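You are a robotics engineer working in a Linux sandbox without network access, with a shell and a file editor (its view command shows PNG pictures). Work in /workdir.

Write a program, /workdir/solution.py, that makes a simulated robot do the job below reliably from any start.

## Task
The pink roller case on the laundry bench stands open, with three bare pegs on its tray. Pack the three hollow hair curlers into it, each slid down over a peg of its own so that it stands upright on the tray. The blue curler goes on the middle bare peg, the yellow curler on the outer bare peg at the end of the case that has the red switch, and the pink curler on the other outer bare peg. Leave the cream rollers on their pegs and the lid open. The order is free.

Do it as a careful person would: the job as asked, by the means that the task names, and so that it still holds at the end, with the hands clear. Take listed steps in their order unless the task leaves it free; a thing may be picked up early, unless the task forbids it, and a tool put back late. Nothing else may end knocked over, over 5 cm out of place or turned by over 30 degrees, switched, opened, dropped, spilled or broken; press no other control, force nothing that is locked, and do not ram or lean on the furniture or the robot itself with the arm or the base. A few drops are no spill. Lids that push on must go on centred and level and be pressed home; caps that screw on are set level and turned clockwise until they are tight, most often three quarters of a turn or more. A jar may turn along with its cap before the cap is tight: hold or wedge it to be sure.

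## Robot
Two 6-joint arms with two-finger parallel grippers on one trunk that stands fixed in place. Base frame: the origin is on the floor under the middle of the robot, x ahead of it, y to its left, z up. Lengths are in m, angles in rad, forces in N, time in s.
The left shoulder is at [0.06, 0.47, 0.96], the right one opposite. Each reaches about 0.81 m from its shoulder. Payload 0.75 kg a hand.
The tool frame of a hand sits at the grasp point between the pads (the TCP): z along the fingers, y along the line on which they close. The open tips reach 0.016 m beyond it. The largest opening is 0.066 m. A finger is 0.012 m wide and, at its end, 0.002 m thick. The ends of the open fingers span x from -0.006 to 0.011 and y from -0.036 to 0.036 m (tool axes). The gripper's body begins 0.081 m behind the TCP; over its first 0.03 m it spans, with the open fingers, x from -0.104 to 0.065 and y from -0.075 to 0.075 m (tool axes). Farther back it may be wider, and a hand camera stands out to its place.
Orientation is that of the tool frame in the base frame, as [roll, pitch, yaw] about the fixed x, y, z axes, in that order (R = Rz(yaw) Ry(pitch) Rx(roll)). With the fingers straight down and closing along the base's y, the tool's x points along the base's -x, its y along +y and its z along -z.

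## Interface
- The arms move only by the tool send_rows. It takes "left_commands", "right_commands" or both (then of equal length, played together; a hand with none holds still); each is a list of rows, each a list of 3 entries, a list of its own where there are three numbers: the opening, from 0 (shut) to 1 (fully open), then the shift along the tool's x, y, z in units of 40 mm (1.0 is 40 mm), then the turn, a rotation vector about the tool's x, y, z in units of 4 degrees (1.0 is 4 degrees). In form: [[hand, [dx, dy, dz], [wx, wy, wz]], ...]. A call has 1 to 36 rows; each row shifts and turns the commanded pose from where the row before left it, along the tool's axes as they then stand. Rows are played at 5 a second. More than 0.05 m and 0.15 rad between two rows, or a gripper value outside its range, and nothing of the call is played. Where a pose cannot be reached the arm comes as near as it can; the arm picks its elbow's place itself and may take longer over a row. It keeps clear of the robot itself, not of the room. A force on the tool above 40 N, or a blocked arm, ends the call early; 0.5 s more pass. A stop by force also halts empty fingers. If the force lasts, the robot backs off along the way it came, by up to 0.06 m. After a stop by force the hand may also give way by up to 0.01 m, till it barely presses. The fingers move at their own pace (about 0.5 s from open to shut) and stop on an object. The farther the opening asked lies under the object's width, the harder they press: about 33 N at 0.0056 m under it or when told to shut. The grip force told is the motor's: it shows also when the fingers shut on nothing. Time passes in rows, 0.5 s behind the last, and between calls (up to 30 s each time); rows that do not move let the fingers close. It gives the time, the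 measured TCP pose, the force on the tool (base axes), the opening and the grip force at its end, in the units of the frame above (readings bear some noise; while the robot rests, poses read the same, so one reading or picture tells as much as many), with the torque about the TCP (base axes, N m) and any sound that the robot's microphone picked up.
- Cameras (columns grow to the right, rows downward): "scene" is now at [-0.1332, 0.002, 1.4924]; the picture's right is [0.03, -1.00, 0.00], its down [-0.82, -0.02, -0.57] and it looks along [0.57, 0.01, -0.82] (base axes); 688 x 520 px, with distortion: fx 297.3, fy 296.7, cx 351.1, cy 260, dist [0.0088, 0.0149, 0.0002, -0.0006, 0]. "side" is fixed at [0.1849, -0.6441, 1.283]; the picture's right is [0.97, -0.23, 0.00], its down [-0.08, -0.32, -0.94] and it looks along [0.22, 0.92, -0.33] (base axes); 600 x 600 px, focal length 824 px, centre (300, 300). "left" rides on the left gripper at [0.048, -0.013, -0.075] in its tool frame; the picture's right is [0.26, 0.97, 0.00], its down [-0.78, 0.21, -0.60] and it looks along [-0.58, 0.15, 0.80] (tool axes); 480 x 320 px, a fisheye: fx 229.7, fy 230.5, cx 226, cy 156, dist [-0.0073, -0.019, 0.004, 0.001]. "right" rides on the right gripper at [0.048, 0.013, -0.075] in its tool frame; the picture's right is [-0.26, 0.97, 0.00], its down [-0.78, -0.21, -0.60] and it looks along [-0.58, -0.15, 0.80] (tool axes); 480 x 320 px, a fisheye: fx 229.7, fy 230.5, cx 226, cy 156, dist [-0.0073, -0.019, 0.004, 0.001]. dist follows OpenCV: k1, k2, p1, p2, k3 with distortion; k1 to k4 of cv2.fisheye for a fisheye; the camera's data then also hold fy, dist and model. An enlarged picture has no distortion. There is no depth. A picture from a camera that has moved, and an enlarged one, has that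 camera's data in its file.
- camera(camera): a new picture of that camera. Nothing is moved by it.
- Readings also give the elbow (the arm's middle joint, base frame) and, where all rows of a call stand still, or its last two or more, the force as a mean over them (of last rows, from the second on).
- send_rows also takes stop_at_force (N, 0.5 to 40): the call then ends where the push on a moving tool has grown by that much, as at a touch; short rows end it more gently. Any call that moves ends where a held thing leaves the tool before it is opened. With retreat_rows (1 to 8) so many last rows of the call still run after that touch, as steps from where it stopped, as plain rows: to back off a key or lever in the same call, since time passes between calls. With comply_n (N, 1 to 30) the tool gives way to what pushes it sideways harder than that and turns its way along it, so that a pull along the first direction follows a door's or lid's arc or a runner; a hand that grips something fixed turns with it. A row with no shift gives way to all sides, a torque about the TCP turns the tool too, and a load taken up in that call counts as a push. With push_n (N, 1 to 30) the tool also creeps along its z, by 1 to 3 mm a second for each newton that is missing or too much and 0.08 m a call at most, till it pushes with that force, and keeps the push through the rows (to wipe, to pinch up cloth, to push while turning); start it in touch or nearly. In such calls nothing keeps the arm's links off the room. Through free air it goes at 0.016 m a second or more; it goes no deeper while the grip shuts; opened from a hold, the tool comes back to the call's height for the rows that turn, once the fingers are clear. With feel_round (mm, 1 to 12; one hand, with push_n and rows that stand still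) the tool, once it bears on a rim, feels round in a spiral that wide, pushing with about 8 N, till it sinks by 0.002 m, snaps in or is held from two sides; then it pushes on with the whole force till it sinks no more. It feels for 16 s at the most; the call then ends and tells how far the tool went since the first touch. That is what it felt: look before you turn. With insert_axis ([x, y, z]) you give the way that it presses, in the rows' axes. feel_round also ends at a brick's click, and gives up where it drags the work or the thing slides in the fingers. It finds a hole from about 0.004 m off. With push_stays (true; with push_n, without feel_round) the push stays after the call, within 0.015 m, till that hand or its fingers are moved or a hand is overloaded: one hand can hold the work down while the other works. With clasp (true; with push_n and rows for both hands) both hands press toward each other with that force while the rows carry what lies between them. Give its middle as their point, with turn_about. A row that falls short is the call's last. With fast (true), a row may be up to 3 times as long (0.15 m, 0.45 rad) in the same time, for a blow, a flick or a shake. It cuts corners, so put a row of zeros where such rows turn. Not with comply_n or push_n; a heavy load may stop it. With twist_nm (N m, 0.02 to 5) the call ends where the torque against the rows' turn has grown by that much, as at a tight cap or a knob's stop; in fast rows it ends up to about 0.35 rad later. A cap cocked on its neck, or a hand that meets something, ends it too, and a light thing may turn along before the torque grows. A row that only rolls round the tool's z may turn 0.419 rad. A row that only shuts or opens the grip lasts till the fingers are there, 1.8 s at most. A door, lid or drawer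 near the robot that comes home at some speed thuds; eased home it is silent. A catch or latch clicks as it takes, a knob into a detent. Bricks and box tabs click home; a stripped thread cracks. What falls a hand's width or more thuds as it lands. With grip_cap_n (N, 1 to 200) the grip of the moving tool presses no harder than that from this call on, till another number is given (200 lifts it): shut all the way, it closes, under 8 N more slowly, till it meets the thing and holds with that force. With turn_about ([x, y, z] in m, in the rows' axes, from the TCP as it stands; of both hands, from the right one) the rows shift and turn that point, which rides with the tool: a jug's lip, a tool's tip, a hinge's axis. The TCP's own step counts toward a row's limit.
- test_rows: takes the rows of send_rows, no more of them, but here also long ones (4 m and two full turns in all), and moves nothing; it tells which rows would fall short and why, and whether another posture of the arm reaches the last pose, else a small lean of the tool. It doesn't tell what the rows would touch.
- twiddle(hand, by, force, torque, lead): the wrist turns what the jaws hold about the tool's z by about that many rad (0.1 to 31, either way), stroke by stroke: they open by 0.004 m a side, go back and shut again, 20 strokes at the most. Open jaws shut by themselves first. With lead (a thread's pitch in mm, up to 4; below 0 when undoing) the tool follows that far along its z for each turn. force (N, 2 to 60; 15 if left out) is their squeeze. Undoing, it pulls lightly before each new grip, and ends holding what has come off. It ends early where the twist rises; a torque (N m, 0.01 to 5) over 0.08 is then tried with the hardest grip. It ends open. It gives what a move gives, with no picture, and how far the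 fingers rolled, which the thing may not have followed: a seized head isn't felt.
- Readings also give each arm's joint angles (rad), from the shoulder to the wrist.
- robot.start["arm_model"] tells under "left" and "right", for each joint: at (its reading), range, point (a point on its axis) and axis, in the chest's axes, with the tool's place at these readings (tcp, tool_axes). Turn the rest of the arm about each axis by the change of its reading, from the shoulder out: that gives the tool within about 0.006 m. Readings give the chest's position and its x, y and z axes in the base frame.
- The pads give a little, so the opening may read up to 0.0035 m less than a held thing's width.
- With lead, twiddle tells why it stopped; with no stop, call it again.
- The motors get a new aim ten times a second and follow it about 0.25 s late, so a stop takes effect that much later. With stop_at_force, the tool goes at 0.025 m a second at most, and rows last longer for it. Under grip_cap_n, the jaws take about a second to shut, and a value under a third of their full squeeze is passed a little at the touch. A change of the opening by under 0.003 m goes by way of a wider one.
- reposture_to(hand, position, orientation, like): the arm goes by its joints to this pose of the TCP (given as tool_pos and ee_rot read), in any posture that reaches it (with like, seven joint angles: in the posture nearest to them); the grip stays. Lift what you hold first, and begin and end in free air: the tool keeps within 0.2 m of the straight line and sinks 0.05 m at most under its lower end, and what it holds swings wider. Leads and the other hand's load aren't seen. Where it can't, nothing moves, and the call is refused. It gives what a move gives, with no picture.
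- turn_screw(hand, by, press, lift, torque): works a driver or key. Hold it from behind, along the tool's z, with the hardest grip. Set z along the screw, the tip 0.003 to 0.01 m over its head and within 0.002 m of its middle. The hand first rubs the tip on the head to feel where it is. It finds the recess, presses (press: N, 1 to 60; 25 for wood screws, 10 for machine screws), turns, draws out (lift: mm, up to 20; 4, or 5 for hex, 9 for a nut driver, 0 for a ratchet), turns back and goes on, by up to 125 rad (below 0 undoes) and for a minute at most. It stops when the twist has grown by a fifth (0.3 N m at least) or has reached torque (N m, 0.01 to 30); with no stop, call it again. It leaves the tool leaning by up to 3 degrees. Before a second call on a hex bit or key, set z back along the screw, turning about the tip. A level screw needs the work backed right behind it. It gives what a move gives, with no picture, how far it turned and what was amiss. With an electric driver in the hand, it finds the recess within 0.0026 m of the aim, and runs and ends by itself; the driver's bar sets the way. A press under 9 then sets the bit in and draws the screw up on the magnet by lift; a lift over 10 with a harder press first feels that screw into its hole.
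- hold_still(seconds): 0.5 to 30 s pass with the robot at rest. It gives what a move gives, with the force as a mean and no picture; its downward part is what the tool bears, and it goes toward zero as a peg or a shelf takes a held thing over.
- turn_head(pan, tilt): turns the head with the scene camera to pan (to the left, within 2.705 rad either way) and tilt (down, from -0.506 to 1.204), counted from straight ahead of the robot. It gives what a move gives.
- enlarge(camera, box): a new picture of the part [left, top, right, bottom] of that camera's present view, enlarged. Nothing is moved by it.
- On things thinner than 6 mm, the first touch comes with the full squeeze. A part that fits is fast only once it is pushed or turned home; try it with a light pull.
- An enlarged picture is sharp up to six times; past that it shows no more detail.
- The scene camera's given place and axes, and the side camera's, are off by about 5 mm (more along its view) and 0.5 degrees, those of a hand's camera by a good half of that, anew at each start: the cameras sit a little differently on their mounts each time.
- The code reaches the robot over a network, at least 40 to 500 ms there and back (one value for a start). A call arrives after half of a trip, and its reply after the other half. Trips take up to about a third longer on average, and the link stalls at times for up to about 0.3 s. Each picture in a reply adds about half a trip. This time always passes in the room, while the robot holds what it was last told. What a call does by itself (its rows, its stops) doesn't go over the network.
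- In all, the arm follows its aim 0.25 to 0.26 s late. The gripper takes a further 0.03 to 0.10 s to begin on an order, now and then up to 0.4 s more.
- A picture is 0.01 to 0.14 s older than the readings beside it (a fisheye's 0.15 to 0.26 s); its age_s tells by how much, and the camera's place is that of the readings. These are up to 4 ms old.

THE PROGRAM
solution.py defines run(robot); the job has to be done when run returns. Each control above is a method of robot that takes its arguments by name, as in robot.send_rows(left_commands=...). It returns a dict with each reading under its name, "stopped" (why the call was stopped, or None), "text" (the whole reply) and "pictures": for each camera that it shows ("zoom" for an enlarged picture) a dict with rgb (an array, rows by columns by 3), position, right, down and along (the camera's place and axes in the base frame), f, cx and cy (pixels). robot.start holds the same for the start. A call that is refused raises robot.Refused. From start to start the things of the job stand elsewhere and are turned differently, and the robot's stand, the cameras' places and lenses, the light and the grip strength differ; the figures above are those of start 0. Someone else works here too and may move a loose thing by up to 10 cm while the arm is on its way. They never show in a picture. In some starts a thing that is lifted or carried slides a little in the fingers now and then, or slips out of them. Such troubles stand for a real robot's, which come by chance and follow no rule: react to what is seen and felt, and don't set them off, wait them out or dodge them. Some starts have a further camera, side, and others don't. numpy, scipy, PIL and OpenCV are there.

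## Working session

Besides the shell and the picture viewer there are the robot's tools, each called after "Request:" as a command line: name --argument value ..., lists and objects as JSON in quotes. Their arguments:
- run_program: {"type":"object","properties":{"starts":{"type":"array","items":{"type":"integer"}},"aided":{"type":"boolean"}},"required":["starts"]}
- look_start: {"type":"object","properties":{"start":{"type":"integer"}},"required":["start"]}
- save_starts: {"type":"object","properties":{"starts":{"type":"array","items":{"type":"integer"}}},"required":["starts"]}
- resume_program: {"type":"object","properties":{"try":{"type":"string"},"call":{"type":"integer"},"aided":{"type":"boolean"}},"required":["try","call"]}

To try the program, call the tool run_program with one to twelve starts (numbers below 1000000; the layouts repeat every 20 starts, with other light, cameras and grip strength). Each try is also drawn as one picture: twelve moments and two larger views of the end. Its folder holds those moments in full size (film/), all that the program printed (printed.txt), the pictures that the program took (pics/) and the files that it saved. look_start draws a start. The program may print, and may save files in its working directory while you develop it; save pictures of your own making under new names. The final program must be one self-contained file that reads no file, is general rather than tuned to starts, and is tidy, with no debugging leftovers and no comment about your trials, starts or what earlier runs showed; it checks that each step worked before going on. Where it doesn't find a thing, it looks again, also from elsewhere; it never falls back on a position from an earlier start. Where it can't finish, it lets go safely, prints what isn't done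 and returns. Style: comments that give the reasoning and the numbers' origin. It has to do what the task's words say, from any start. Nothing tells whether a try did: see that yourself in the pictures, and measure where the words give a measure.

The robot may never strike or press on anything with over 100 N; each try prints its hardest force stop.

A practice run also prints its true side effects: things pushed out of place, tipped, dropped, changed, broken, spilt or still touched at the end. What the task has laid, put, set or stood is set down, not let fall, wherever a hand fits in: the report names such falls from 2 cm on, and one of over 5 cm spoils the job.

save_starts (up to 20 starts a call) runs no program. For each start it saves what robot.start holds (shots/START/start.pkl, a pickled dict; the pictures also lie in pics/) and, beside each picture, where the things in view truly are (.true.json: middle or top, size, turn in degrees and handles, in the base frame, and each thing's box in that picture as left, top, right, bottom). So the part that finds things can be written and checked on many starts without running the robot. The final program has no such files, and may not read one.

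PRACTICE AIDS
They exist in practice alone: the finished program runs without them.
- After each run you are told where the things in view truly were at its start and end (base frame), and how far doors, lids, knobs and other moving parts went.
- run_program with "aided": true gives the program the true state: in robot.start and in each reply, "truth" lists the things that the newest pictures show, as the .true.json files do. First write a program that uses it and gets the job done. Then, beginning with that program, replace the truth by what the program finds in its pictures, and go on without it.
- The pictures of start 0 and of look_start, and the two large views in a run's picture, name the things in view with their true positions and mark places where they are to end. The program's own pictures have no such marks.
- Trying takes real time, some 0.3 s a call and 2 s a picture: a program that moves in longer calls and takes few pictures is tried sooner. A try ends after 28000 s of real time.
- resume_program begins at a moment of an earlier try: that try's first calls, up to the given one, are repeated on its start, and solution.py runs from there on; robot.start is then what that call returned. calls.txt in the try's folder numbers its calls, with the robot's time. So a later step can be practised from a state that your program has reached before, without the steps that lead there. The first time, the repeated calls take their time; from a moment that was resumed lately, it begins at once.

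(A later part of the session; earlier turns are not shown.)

View /workdir/v/m_scene0.png

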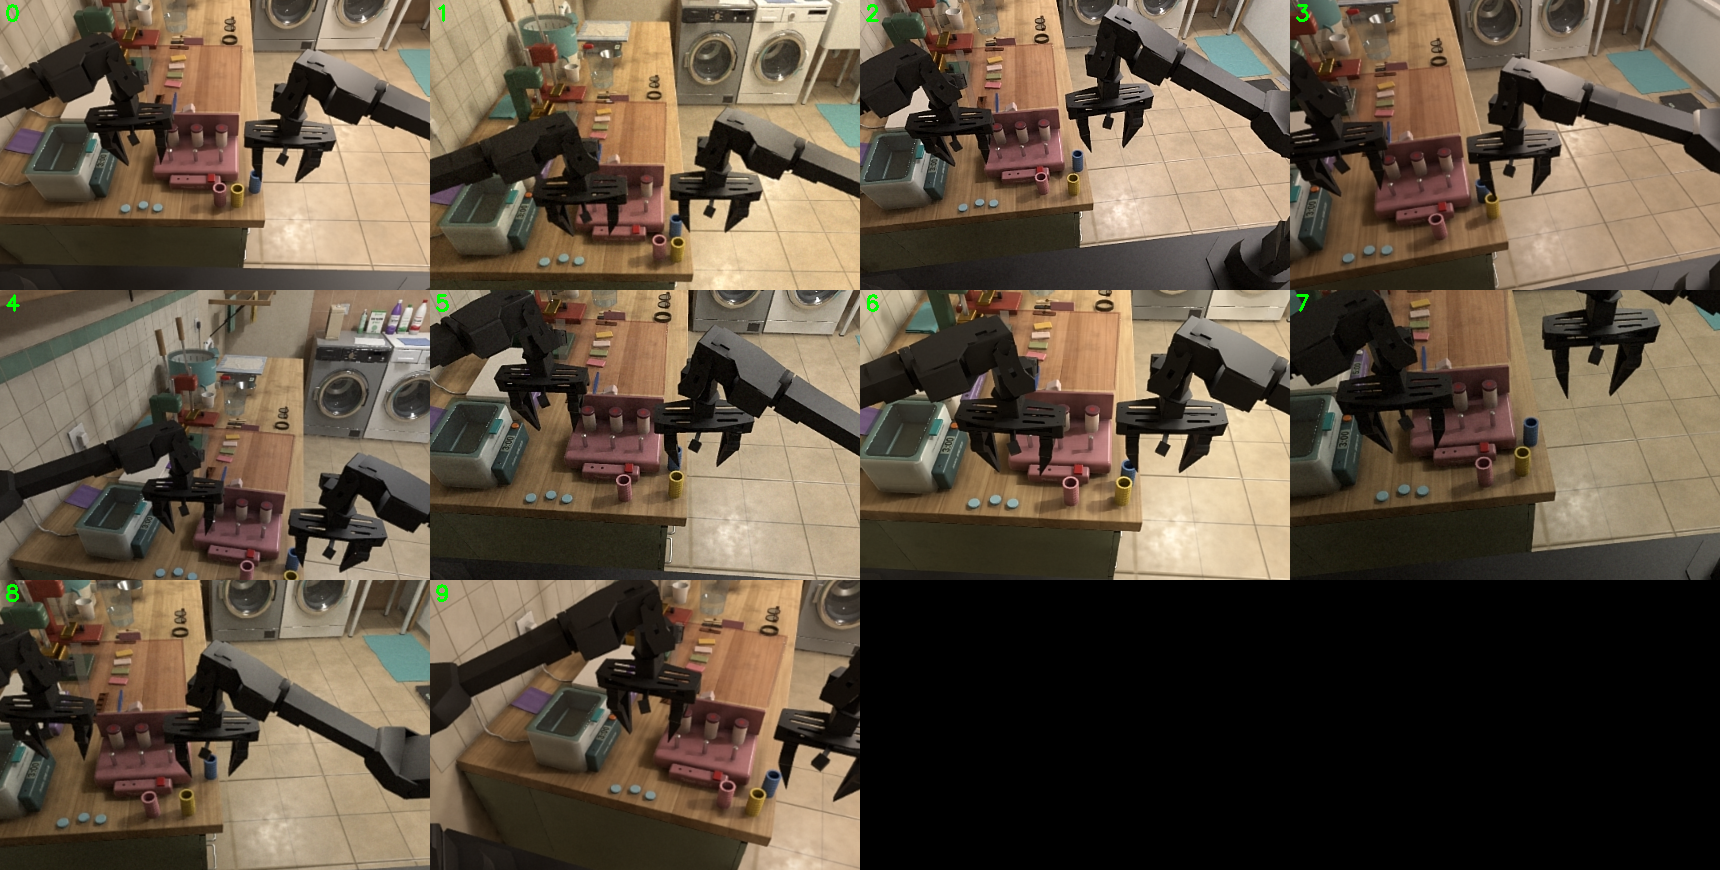

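View /workdir/v/m_side0.png

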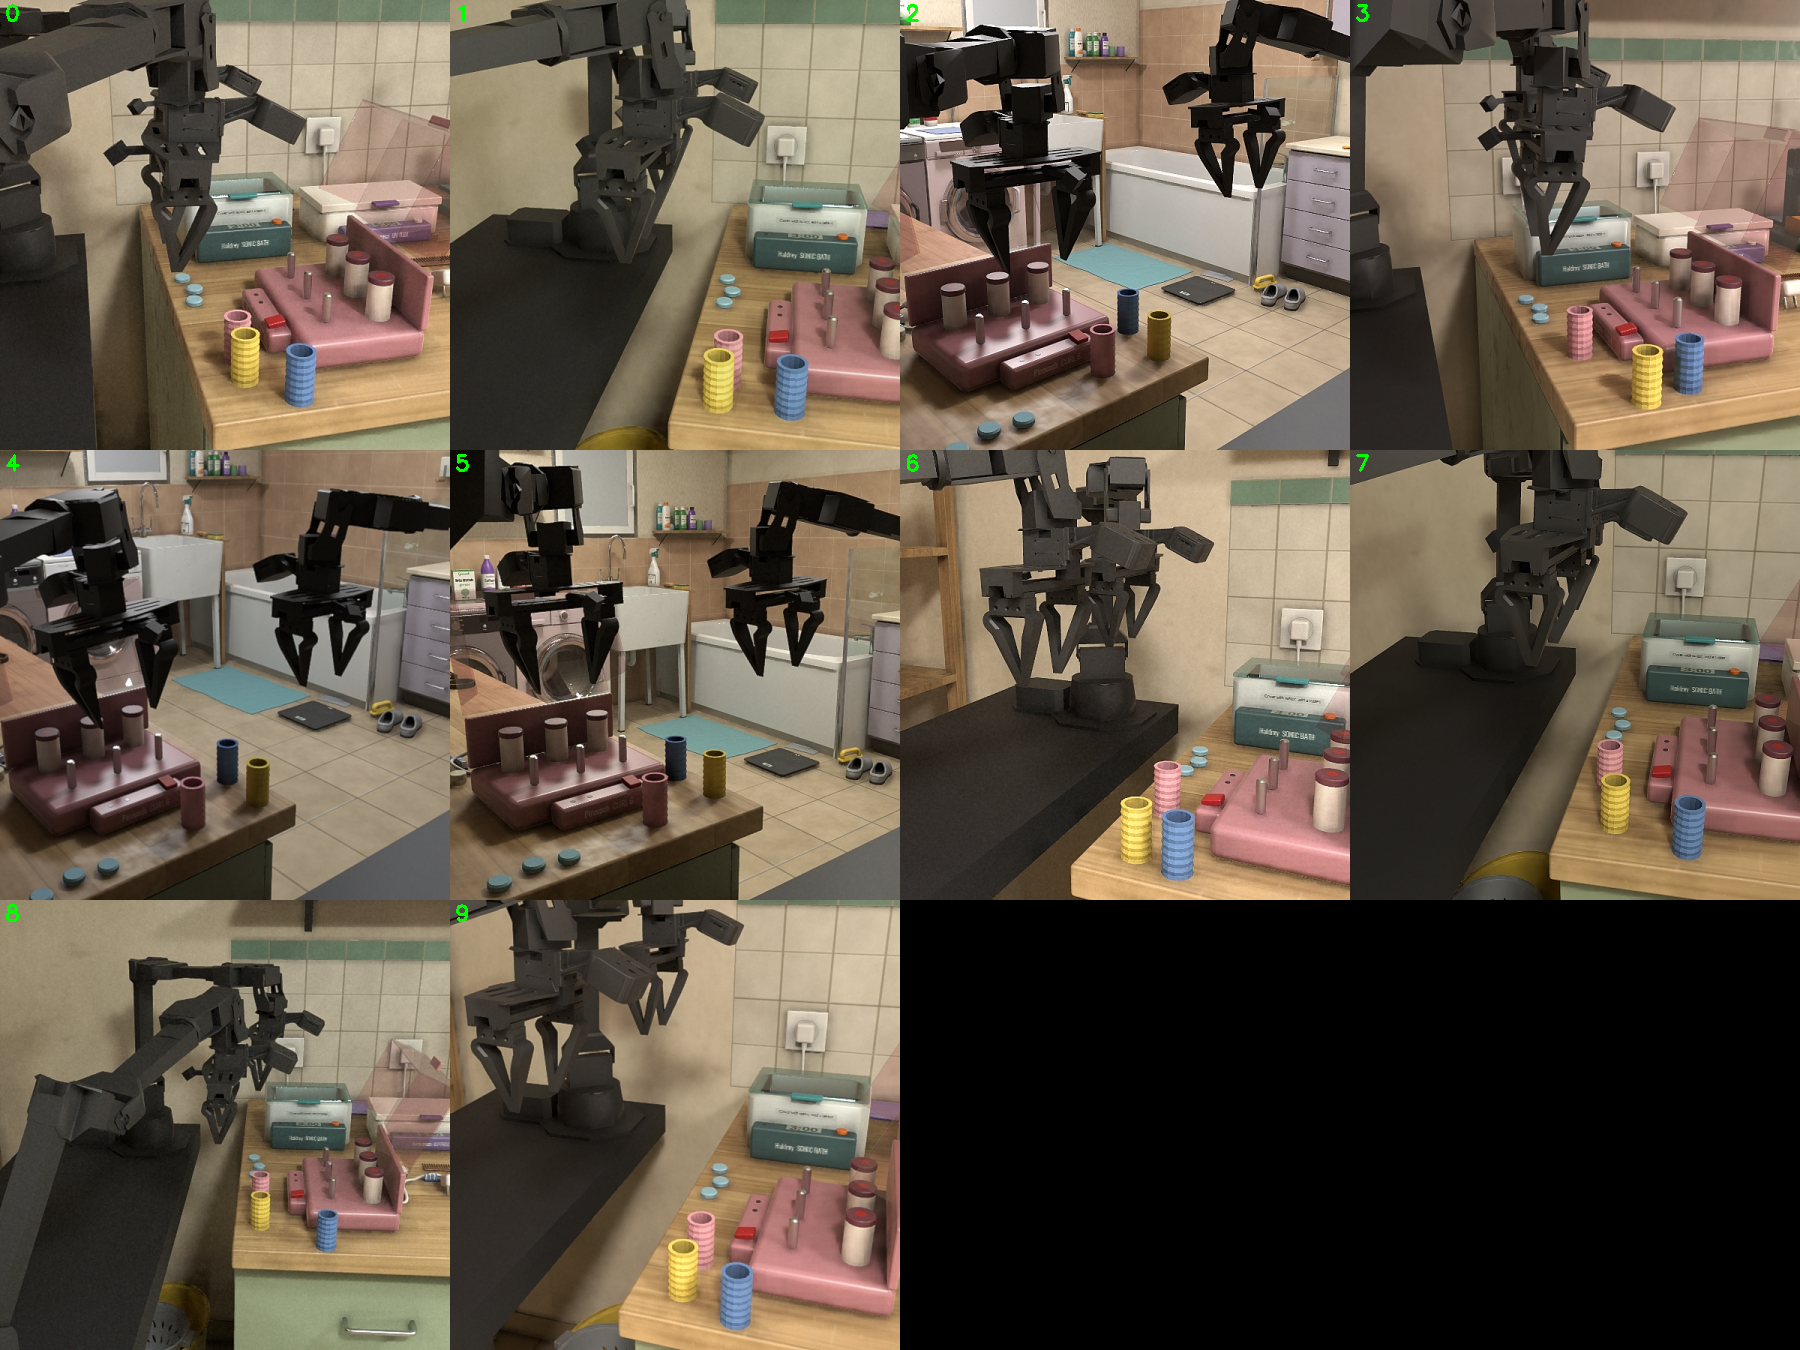

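View /workdir/v/m_right0.png

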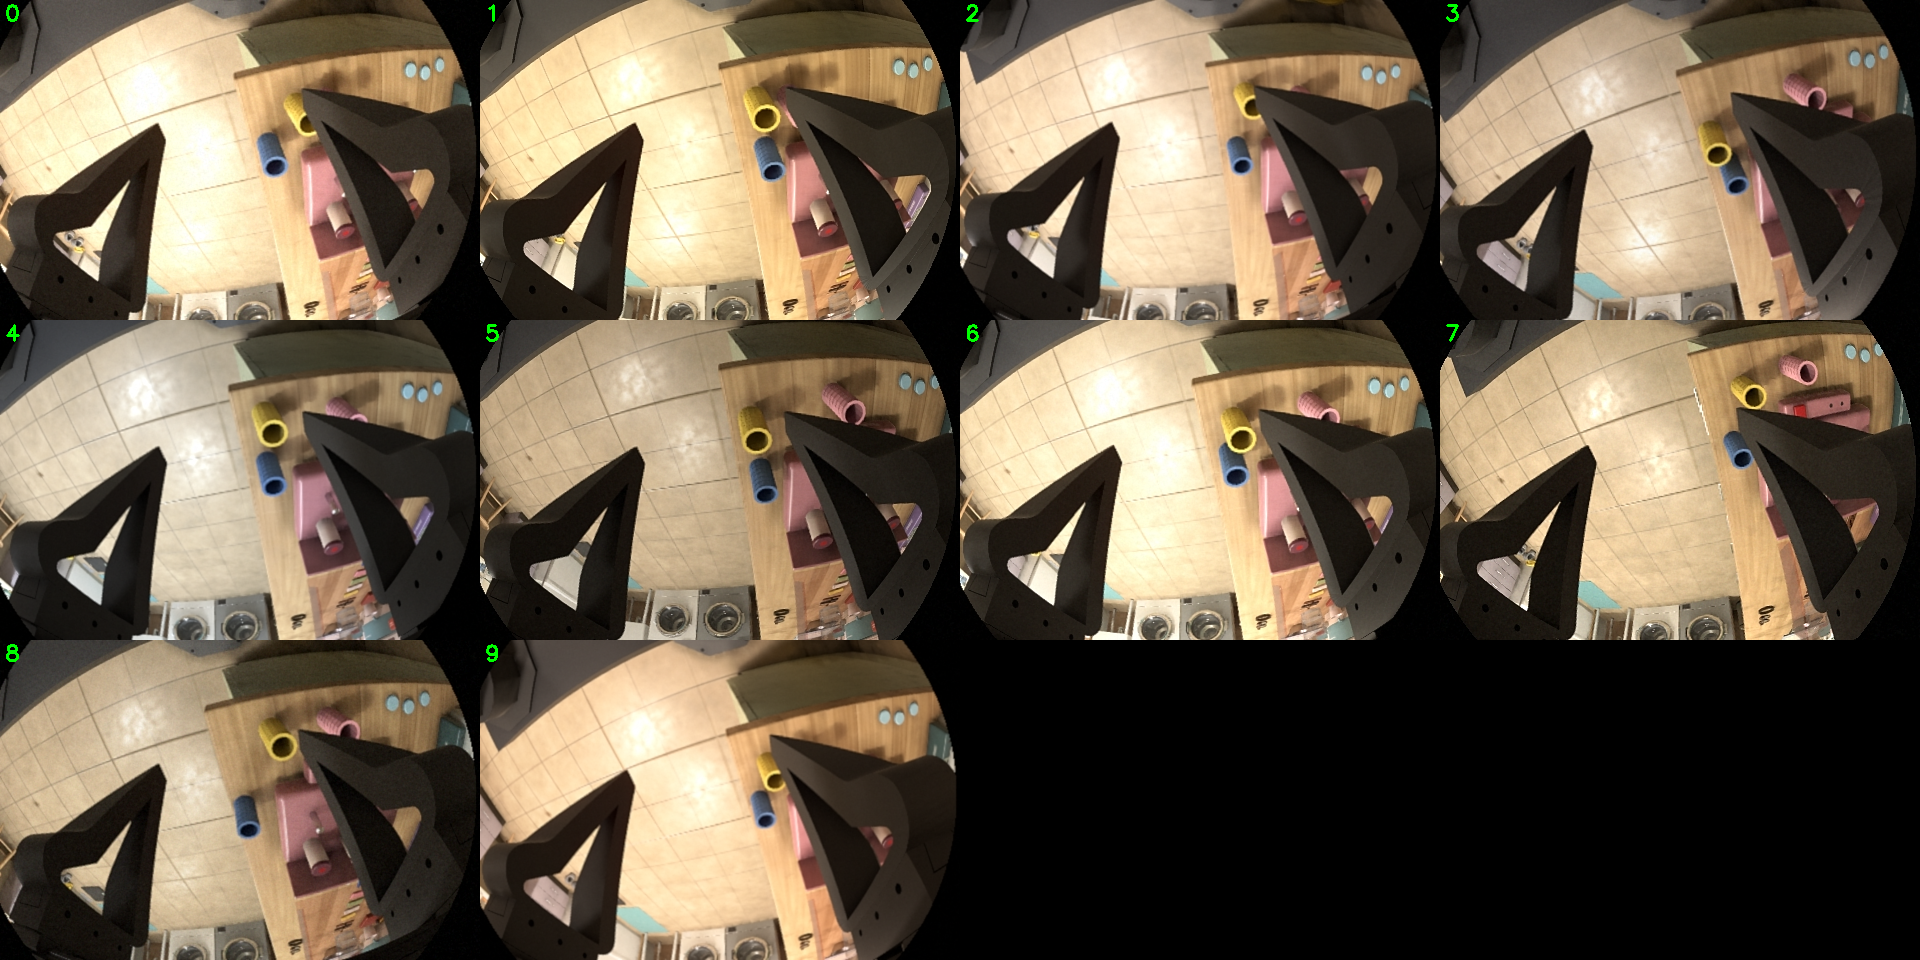

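```bash
cd /workdir; cat > solution.py <<'EOF'
import numpy as np, pickle, time
from scipy.spatial.transform import Rotation as Rot
def pose(r,h): return np.array(r[h+'_tool_pos']), Rot.from_euler('xyz',r[h+'_ee_rot']).as_matrix()
def rows(p0,R0,p1,R1,g,n):
    out=[];rv=Rot.from_matrix(R0.T@R1).as_rotvec()/n;R=R0
    for i in range(n):
        out.append([g,list(R.T@(p1-p0)/n/0.04),list(np.degrees(rv)/4)]);R=R@Rot.from_rotvec(rv).as_matrix()
    return out
def proj(c,P):
    d=np.array(P)-c['position'];return np.array([c['cx']+c['f']*d@c['right']/(d@c['along']),c['cy']+c['f']*d@c['down']/(d@c['along'])])
def show(tag,r):
    print('----',tag);print(r['text']);print({k:(v if k not in('pictures','text','truth') else '..') for k,v in r.items() if 'left' not in k and 'right' not in k}, {c:{a:(b if a!='rgb' else b.shape) for a,b in p.items()} for c,p in r.get('pictures',{}).items()})
def run(robot):
    s=robot.start
    D=np.diag([-1.,1,-1])
    pl,Rl=pose(s,'left');pr,Rr=pose(s,'right')
    tl=np.array([0.3,0.35,1.12]);tr=np.array([0.3,-0.25,1.1])
    r=robot.send_rows(left_commands=rows(pl,Rl,tl,D,1,8),right_commands=rows(pr,Rr,tr,D,1,8));show('move',r)
    z=[[1,[0,0,0],[0,0,0]]]
    r=robot.send_rows(right_commands=z);show('zero',r)
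    r=robot.send_rows(right_commands=z);show('zero',r)
    r=robot.hold_still(seconds=1);show('hold',r)
    r=robot.camera(camera='scene');show('cam',r)
    c=r['pictures']['scene']
    for P,w in [((0.47,0.09,0.92),57),((0.38,-0.02,0.89),57),((0.38,-0.02,0.89),30),((0.44,0.04,0.92),90)]:
        u=proj(c,P);r=robot.enlarge(camera='scene',box=[int(u[0]-w),int(u[1]-w*.75),int(u[0]+w),int(u[1]+w*.75)]);show('enl',r)
    c=s['pictures']['side']
    for P,w in [((0.474,0.02,0.92),50),((0.406,-0.075,0.89),55),((0.355,-0.025,0.89),55),((0.546,0.02,0.93),50),((0.5,0.09,1.0),150)]:
        u=proj(c,P);r=robot.enlarge(camera='side',box=[int(u[0]-w),int(u[1]-w),int(u[0]+w),int(u[1]+w)]);show('enl',r)
    for i in range(4):
        r=robot.send_rows(right_commands=[[1,[0,0.05,0],[0,0,0]]]);print(r['right_tool_pos'],r['right_ee_rot'],r['right_ft_force'],r['t'])
    t2=np.array([0.44,0.03,1.05])
    r=robot.send_rows(right_commands=rows(tr+[0,0.008,0],D,t2,D,1,10));show('move',r)
    r=robot.camera(camera='right');show('cam',r)
    r=robot.enlarge(camera='right',box=[130,20,370,260]);show('enl',r)
EOF
```

```text
(no output)
```

Request:
run_program --starts '[0]' --aided true

```text
start 0: the program ran to its end; ended at 14 s after 21 calls; force stops 0; side effects: none; picture: runs/002_start0/film.png
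truly, at the start (base frame, m): hair curler middle [0.357, 0.02, 0.891], turned 177.0 degrees; front left roller peg top [0.474, 0.16, 0.9], turned -90.0 degrees; hair curler middle [0.406, -0.075, 0.891], turned -163.0 degrees; front middle roller peg top [0.474, 0.09, 0.9], turned -90.0 degrees; hair curler middle [0.355, -0.025, 0.891], turned -174.0 degrees; front right roller peg top [0.474, 0.02, 0.9], turned -90.0 degrees; ultrasonic cleaning tablet middle [0.332, 0.185, 0.864], turned 180.0 degrees; ultrasonic cleaning tablet middle [0.34, 0.225, 0.864], turned 180.0 degrees; ultrasonic cleaning tablet middle [0.328, 0.27, 0.864], turned 180.0 degrees; roller set switch middle [0.414, 0.045, 0.894], turned to -0.0 degrees (shut 0.0, open 20.0); heated roller middle [0.546, 0.16, 0.929], turned -90.0 degrees; heated roller set middle [0.494, 0.09, 0.917], turned -90.0 degrees; heated roller middle [0.546, 0.09, 0.929], turned -90.0 degrees; ultrasonic cleaner start button middle [0.51, 0.344, 0.923], slid to -0.0 (shut 0.0, open 0.003); ultrasonic cleaner lid middle [0.45, 0.428, 0.97], turned to -0.0 degrees (shut 0.0, open 105.0); heated roller middle [0.546, 0.02, 0.929], turned -90.0 degrees
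truly, at the end (base frame, m): hair curler middle [0.357, 0.02, 0.891], turned 177.0 degrees; front left roller peg top [0.474, 0.16, 0.9], turned -90.0 degrees; hair curler middle [0.406, -0.075, 0.891], turned -163.0 degrees; front middle roller peg top [0.474, 0.09, 0.9], turned -90.0 degrees; hair curler middle [0.355, -0.025, 0.891], turned -174.0 degrees; front right roller peg top [0.474, 0.02, 0.9], turned -90.0 degrees; roller set switch middle [0.414, 0.045, 0.894], turned to -0.0 degrees (shut 0.0, open 20.0); heated roller middle [0.546, 0.02, 0.929], turned -90.0 degrees; ultrasonic cleaner lid middle [0.45, 0.428, 0.97], turned to -0.0 degrees (shut 0.0, open 105.0); heated roller middle [0.546, 0.09, 0.929], turned -90.0 degrees; ultrasonic cleaning tablet middle [0.328, 0.27, 0.864], turned 180.0 degrees; heated roller set middle [0.494, 0.09, 0.917], turned -90.0 degrees; roller set lid middle [0.618, 0.09, 1.077], turned to 115.0 degrees (shut 0.0, open 115.0); ultrasonic cleaner middle [0.45, 0.415, 0.912], turned 0.0 degrees; ultrasonic cleaning tablet middle [0.34, 0.225, 0.864], turned 180.0 degrees; ultrasonic cleaner start button middle [0.51, 0.344, 0.923], slid to -0.0 (shut 0.0, open 0.003)
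truly, parts that move: roller set switch turns from 0 (shut) to 20 (open) degrees: -0 at the start, -0 to -0 on the way, -0 at the end; ultrasonic cleaner start button slides from 0 (shut) to 3 (open) mm: -0 at the start, -0 to -0 on the way, -0 at the end; ultrasonic cleaner lid turns from 0 (shut) to 105 (open) degrees: -0 at the start, -0 to -0 on the way, -0 at the end; roller set lid turns from 0 (shut) to 115 (open) degrees: 115 at the start, 115 to 115 on the way, 115 at the end
 -0.2302,  0.    ]), 'down': array([-0.0763, -0.3228, -0.9434]), 'along': array([ 0.2171,  0.9181, -0.3317]), 'f': 1648.5, 'cx': 30.0, 'cy': 290.0, 'age_s': 0.086, 'rgb': (600, 600, 3)}}
[0.3025, -0.2474, 1.0963] [-3.14, -0.012, 3.14] [5.3, 4.1, -0.9] 8.6
[0.3019, -0.2465, 1.0967] [-3.14, -0.012, 3.142] [0.6, 0.2, -3.2] 9.5
[0.301, -0.2457, 1.0967] [-3.14, -0.012, 3.142] [-4.4, -5.0, -9.0] 10.3
[0.3, -0.2445, 1.0971] [-3.14, -0.012, 3.142] [-5.1, -4.5, -6.7] 11.2
---- move
t: 13.3
left_tool_pos: [0.3004, 0.3479, 1.1183]
left_ee_rot: [-3.138, -0.007, -3.138]
left_ft_force: [6.4, -3.3, 2.7]
left_moment: [0.0, -0.13, 0.07]
left_opening: 0.066
left_finger_force: 0.1
left_joint angles: [0.464, -0.278, 0.0, 1.67, 0.007, 1.754, 0.468]
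left_elbow: [0.0379, 0.4811, 1.2651]
right_tool_pos: [0.3905, -0.0662, 1.0725]
right_ee_rot: [3.126, 0.003, -3.14]
right_ft_force: [-5.2, -6.4, -2.1]
right_moment: [0.36, -0.19, 0.05]
right_opening: 0.066
right_finger_force: 0.0
right_joint angles: [0.881, 0.813, 0.0, 0.237, 0.009, 2.077, 0.885]
right_elbow: [0.2249, -0.2699, 1.1231]
right hand out of reach, approached as far as the arm can: row 7 (row 7: the arm is stretched; short by 0.016 m and 0.0 rad)
right joints allow a turn about the tool's z of: [2.094, -3.84]
chest position: [0.0, -0.0001, 0.96]
chest axes: [[1.0, 0.0, 0.0], [0.0, 1.0, 0.0], [0.0, 0.0, 1.0]]
head pan, tilt: [0.026, 0.963]
{'stopped': None, 'text': '..', 't': 13.3, 'chest position': [0.0, -0.0001, 0.96], 'chest axes': [[1.0, 0.0, 0.0], [0.0, 1.0, 0.0], [0.0, 0.0, 1.0]], 'head pan, tilt': [0.026, 0.963], 'truth': '..', 'pictures': '..'} {}
---- cam
taken
{'stopped': None, 'text': '..', 'taken': '', 'truth': '..', 'pictures': '..'} {'right': {'position': array([ 0.343 , -0.0543,  1.1433]), 'right': array([0.2552, 0.9668, 0.0086]), 'down': array([ 0.7766, -0.2102,  0.5939]), 'along': array([ 0.5761, -0.1448, -0.8045]), 'f': 229.7, 'cx': 226.0, 'cy': 156.0, 'fy': 230.5, 'dist': array([-0.0073, -0.019 ,  0.004 ,  0.001 ]), 'model': 'fisheye', 'age_s': 0.207, 'rgb': (320, 480, 3)}}
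---- enl
1.50 times; it has an f, cx and cy of its own
{'stopped': None, 'text': '..', '1.50 times; it has an f, cx and cy of its own': '', 'truth': '..', 'pictures': '..'} {'zoom': {'position': array([ 0.3429, -0.0543,  1.1437]), 'right': array([0.2551, 0.9668, 0.01  ]), 'down': array([ 0.776 , -0.2109,  0.5944]), 'along': array([ 0.5769, -0.1438, -0.8041]), 'f': 343.6, 'cx': 179.2, 'cy': 281.0, 'age_s': 0.226, 'rgb': (480, 480, 3)}}
```

```bash
cd /workdir; ls runs/002_start0 runs/002_start0/pics runs/002_start0/film; cat runs/002_start0/calls.txt | cut -c1-150; grep -E "^(----|t:|right_tool|right_ee|right_ft|[0-9.]+ times)" runs/002_start0/printed.txt
```

```text
runs/002_start0:
calls.txt
film
film.png
pics
printed.txt
solution.py

runs/002_start0/film:
00_0s.png
01_0s.png
02_6s.png
03_6s.png
04_6s.png
05_6s.png
06_6s.png
07_11s.png
08_11s.png
09_11s.png
10_14s.png
11_14s.png

runs/002_start0/pics:
000_left.json
000_left.png
000_right.json
000_right.png
000_scene.json
000_scene.png
000_side.json
000_side.png
006_scene.json
006_scene.png
007_zoom.json
007_zoom.png
008_zoom.json
008_zoom.png
009_zoom.json
009_zoom.png
010_zoom.json
010_zoom.png
011_zoom.json
011_zoom.png
012_zoom.json
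012_zoom.png
013_zoom.json
013_zoom.png
014_zoom.json
014_zoom.png
015_zoom.json
015_zoom.png
022_right.json
022_right.png
023_zoom.json
023_zoom.png
1 2.2 s send_rows
2 3.1 s send_rows
3 3.9 s send_rows
4 5.6 s hold_still
5 5.7 s camera
6 5.9 s enlarge
7 6.1 s enlarge
8 6.3 s enlarge
9 6.6 s enlarge
10 6.8 s enlarge
11 7.0 s enlarge
12 7.2 s enlarge
13 7.4 s enlarge
14 7.7 s enlarge
15 8.6 s send_rows
16 9.5 s send_rows
17 10.3 s send_rows
18 11.2 s send_rows
19 13.3 s send_rows
20 13.4 s camera
21 13.7 s enlarge
---- move
t: 2.2
right_tool_pos: [0.3033, -0.2461, 1.0967]
right_ee_rot: [3.141, -0.01, 3.14]
right_ft_force: [11.7, 10.2, 6.9]
---- zero
t: 3.1
right_tool_pos: [0.3032, -0.2466, 1.0965]
right_ee_rot: [-3.14, -0.01, 3.14]
right_ft_force: [10.4, 11.3, 6.1]
---- zero
t: 3.9
right_tool_pos: [0.3032, -0.2467, 1.0965]
right_ee_rot: [-3.14, -0.012, 3.14]
right_ft_force: [10.4, 10.2, 4.6]
---- hold
t: 5.6
right_tool_pos: [0.303, -0.247, 1.0964]
right_ee_rot: [-3.14, -0.012, 3.138]
right_ft_force: [9.3, 9.2, 4.8]
---- cam
---- enl
6.00 times; it has an f, cx and cy of its own
---- enl
5.99 times; it has an f, cx and cy of its own
---- enl
11.45 times; it has an f, cx and cy of its own
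---- enl
3.82 times; it has an f, cx and cy of its own
---- enl
6.00 times; it has an f, cx and cy of its own
---- enl
5.45 times; it has an f, cx and cy of its own
---- enl
5.45 times; it has an f, cx and cy of its own
---- enl
6.00 times; it has an f, cx and cy of its own
---- enl
2.00 times; it has an f, cx and cy of its own
---- move
t: 13.3
right_tool_pos: [0.3905, -0.0662, 1.0725]
right_ee_rot: [3.126, 0.003, -3.14]
right_ft_force: [-5.2, -6.4, -2.1]
---- cam
---- enl
1.50 times; it has an f, cx and cy of its own
```

```bash
cd /workdir; cat > mont.py <<'EOF'
import sys,cv2,numpy as np
# usage: mont.py out cols height files...
out,cols,h=sys.argv[1],int(sys.argv[2]),int(sys.argv[3])
ims=[]
for f in sys.argv[4:]:
    im=cv2.imread(f); im=cv2.resize(im,(int(im.shape[1]*h/im.shape[0]),h),interpolation=cv2.INTER_AREA if im.shape[0]>h else cv2.INTER_CUBIC)
    cv2.putText(im,'/'.join(f.split('/')[1:2])+' '+f.split('/')[-1][:-4],(3,14),0,0.45,(0,255,0),1); ims.append(im)
w=max(i.shape[1] for i in ims)
ims=[np.pad(i,((0,0),(0,w-i.shape[1]),(0,0))) for i in ims]
while len(ims)%cols: ims.append(ims[0]*0)
cv2.imwrite(out,np.vstack([np.hstack(ims[r:r+cols]) for r in range(0,len(ims),cols)]))
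EOF
P=runs/002_start0/pics; python3 mont.py v/a.png 2 520 $P/007_zoom.png $P/008_zoom.png $P/009_zoom.png $P/010_zoom.png;  python3 mont.py v/b.png 3 600 $P/01[1-5]_zoom.png $P/023_zoom.png
```

```text
(no output)
```

View /workdir/v/a.png

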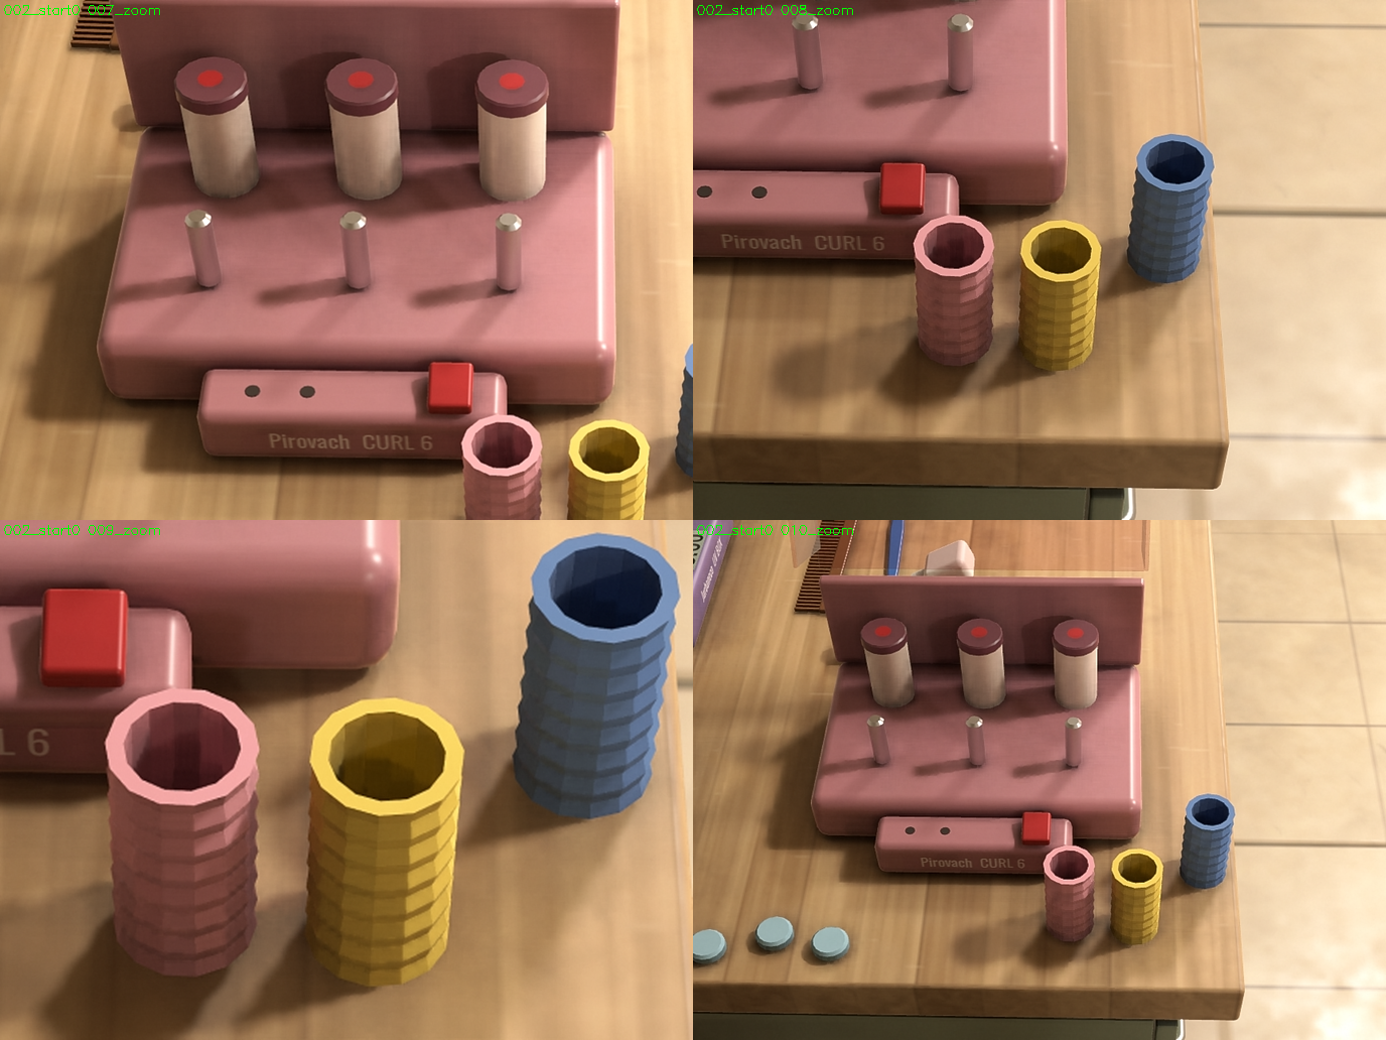

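View /workdir/v/b.png

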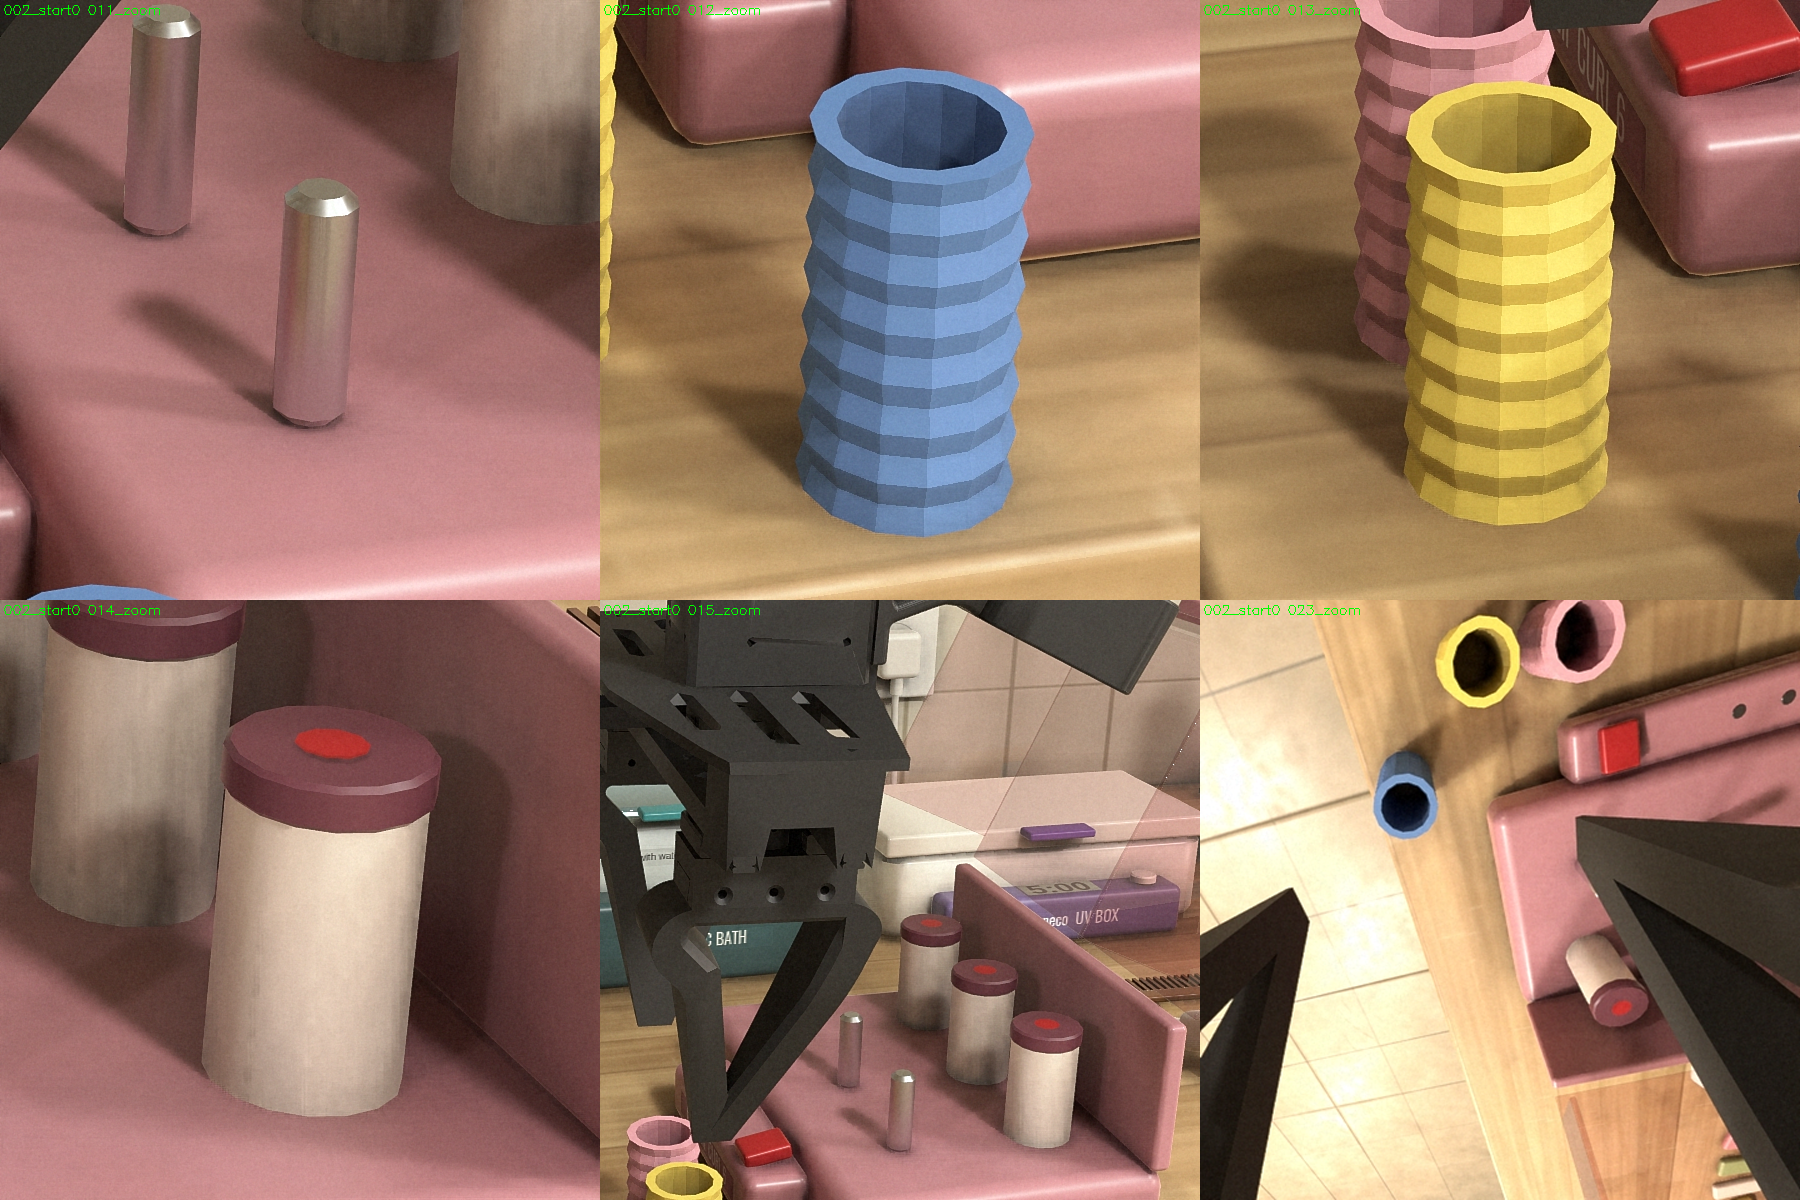

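```bash
cd /workdir; cat > exlib.py <<'EOF'
import numpy as np, pickle, time
from scipy.spatial.transform import Rotation as Rot
def pose(r,h): return np.array(r[h+'_tool_pos']), Rot.from_euler('xyz',r[h+'_ee_rot']).as_matrix()
def proj(c,P):
    d=np.array(P)-c['position'];return np.array([c['cx']+c['f']*d@c['right']/(d@c['along']),c['cy']+c['f']*d@c['down']/(d@c['along'])])
def ori(az,tilt):
    a=np.array([np.cos(az),np.sin(az),0]);up=np.array([0,0,1.])
    z=a*np.sin(tilt)-up*np.cos(tilt);y=np.cross(up,a);return np.column_stack([np.cross(y,z),y,z])
SH={'left':np.array([.06,.47,.96]),'right':np.array([.06,-.47,.96])}
def radial(h,p,tilt,daz=0):
    d=np.array(p)-SH[h];return ori(np.arctan2(d[1],d[0])+np.radians(daz),np.radians(tilt))
class X:
    def __init__(s,robot):
        s.robot=robot;s.r=robot.start;s.cmd={h:pose(s.r,h) for h in SH};s.g={h:1. for h in SH};s.log=[('start',None,None,robot.start)]
    def move(s,h,p1=None,R1=None,g=None,step=0.03,tag='',hold=0,**kw):
        p0,R0=s.cmd[h];p1=p0 if p1 is None else np.array(p1,float);R1=R0 if R1 is None else R1
        if g is not None:s.g[h]=g
        rv=Rot.from_matrix(R0.T@R1).as_rotvec();n=int(max(1,np.ceil(np.linalg.norm(p1-p0)/step),np.ceil(np.linalg.norm(rv)/0.12)))
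        out=[];R=R0;rv=rv/n
        for i in range(n):
            out.append([s.g[h],list(R.T@(p1-p0)/n/0.04),list(np.degrees(rv)/4)]);R=R@Rot.from_rotvec(rv).as_matrix()
        out+=[[s.g[h],[0,0,0],[0,0,0]]]*hold
        s.r=s.robot.send_rows(**{h+'_commands':out},**kw);s.cmd[h]=(p1,R1);s.log.append(('move',h,(p1,R1),s.r))
        p,R=pose(s.r,h)
        extra=[l for l in s.r['text'].split('\n') if not l.startswith(('left_','right_','chest','head','t:')) and 'joints allow' not in l]
        print(tag,h,np.round(p1,3),'err',np.round((p-p1)*1e3,1),np.round(np.degrees(Rot.from_matrix(R@R1.T).as_rotvec()),1),'F',s.r[h+'_ft_force'],s.r[h+'_opening'],s.r[h+'_finger_force'],s.r['stopped'] or '',extra or '')
        return s.r
    def cam(s,c,tag=''):
        r=s.robot.camera(camera=c);s.log.append(('cam',c,tag,r));return r
    def zoom(s,c,P,w,tag=''):
        u=proj(s.robot.start['pictures'][c],P);k=.75 if c=='scene' else 1
        H,W=s.robot.start['pictures'][c]['rgb'].shape[:2]
        r=s.robot.enlarge(camera=c,box=[max(0,int(u[0]-w)),max(0,int(u[1]-w*k)),min(W,int(u[0]+w)),min(H,int(u[1]+w*k))]);s.log.append(('zoom',c,tag,r));return r
    def save(s): pickle.dump(s.log,open('log.pkl','wb'))
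EOF
cat exlib.py > solution.py; cat >> solution.py <<'EOF'
def run(robot):
    x=X(robot)
    x.move('left',[0.3,0.4,1.12])
    c=robot.start['pictures']['side']
    P=np.array([0.32,-0.10,1.03]);M=P+[0,0,0.07]
    v=M-c['position'];v/=np.linalg.norm(v)
    dn=np.array([0,0,-1.]);dn-=v*(v@dn);dn/=np.linalg.norm(dn)
    for k,R in enumerate([np.column_stack([np.cross(v,dn),v,dn]),np.column_stack([-v,np.cross(dn,-v),dn])]):
        x.move('right',M+dn*0.07,R,hold=2);x.zoom('side',M,200,'hand%d'%k)
    x.move('right',g=0.44,hold=4);x.zoom('side',M,200,'hand2')
    x.move('right',[0.3,-0.3,1.1],ori(0,0),g=1)
    # views of the case from the left hand
    for p,t,d in [((.36,.22,1.05),30,0),((.42,.2,1.02),30,0),((.474,.16,1.02),30,0),((.474,.09,1.02),30,0),((.474,.02,1.02),30,0),((.474,.09,1.02),30,0),((.474,.09,1.02),30,20),((.474,.09,1.02),30,-20),((.474,.09,1.02),15,0),((.474,.09,1.02),45,0),((.474,.09,1.02),30,0),((.36,.02,1.0),30,0),((.40,-.06,1.0),35,0),((.42,.09,1.03),30,20)]:
        x.move('left',p,radial('left',p,t,d),hold=1);x.cam('left')
    p=np.array(p)
    for d in [(2,0,0),(4,0,0),(8,0,0),(0,0,0),(-8,0,0),(0,0,0),(0,8,0),(0,0,0),(0,-8,0),(0,0,0),(0,0,8),(0,0,0),(0,0,-8),(0,0,0)]:
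        x.move('left',p+np.array(d)*1e-3);x.cam('left')
    x.move('left',[0.3,0.35,1.1],ori(0,0))
    for p,t,d in [((.36,-.1,1.03),20,0),((.40,.0,1.03),30,-20),((.474,.02,1.02),30,0),((.474,.09,1.02),45,0),((.36,.02,1.0),30,0)]:
        x.move('right',p,radial('right',p,t,d),hold=1);x.cam('right')
    x.save()
EOF
```

```text
(no output)
```

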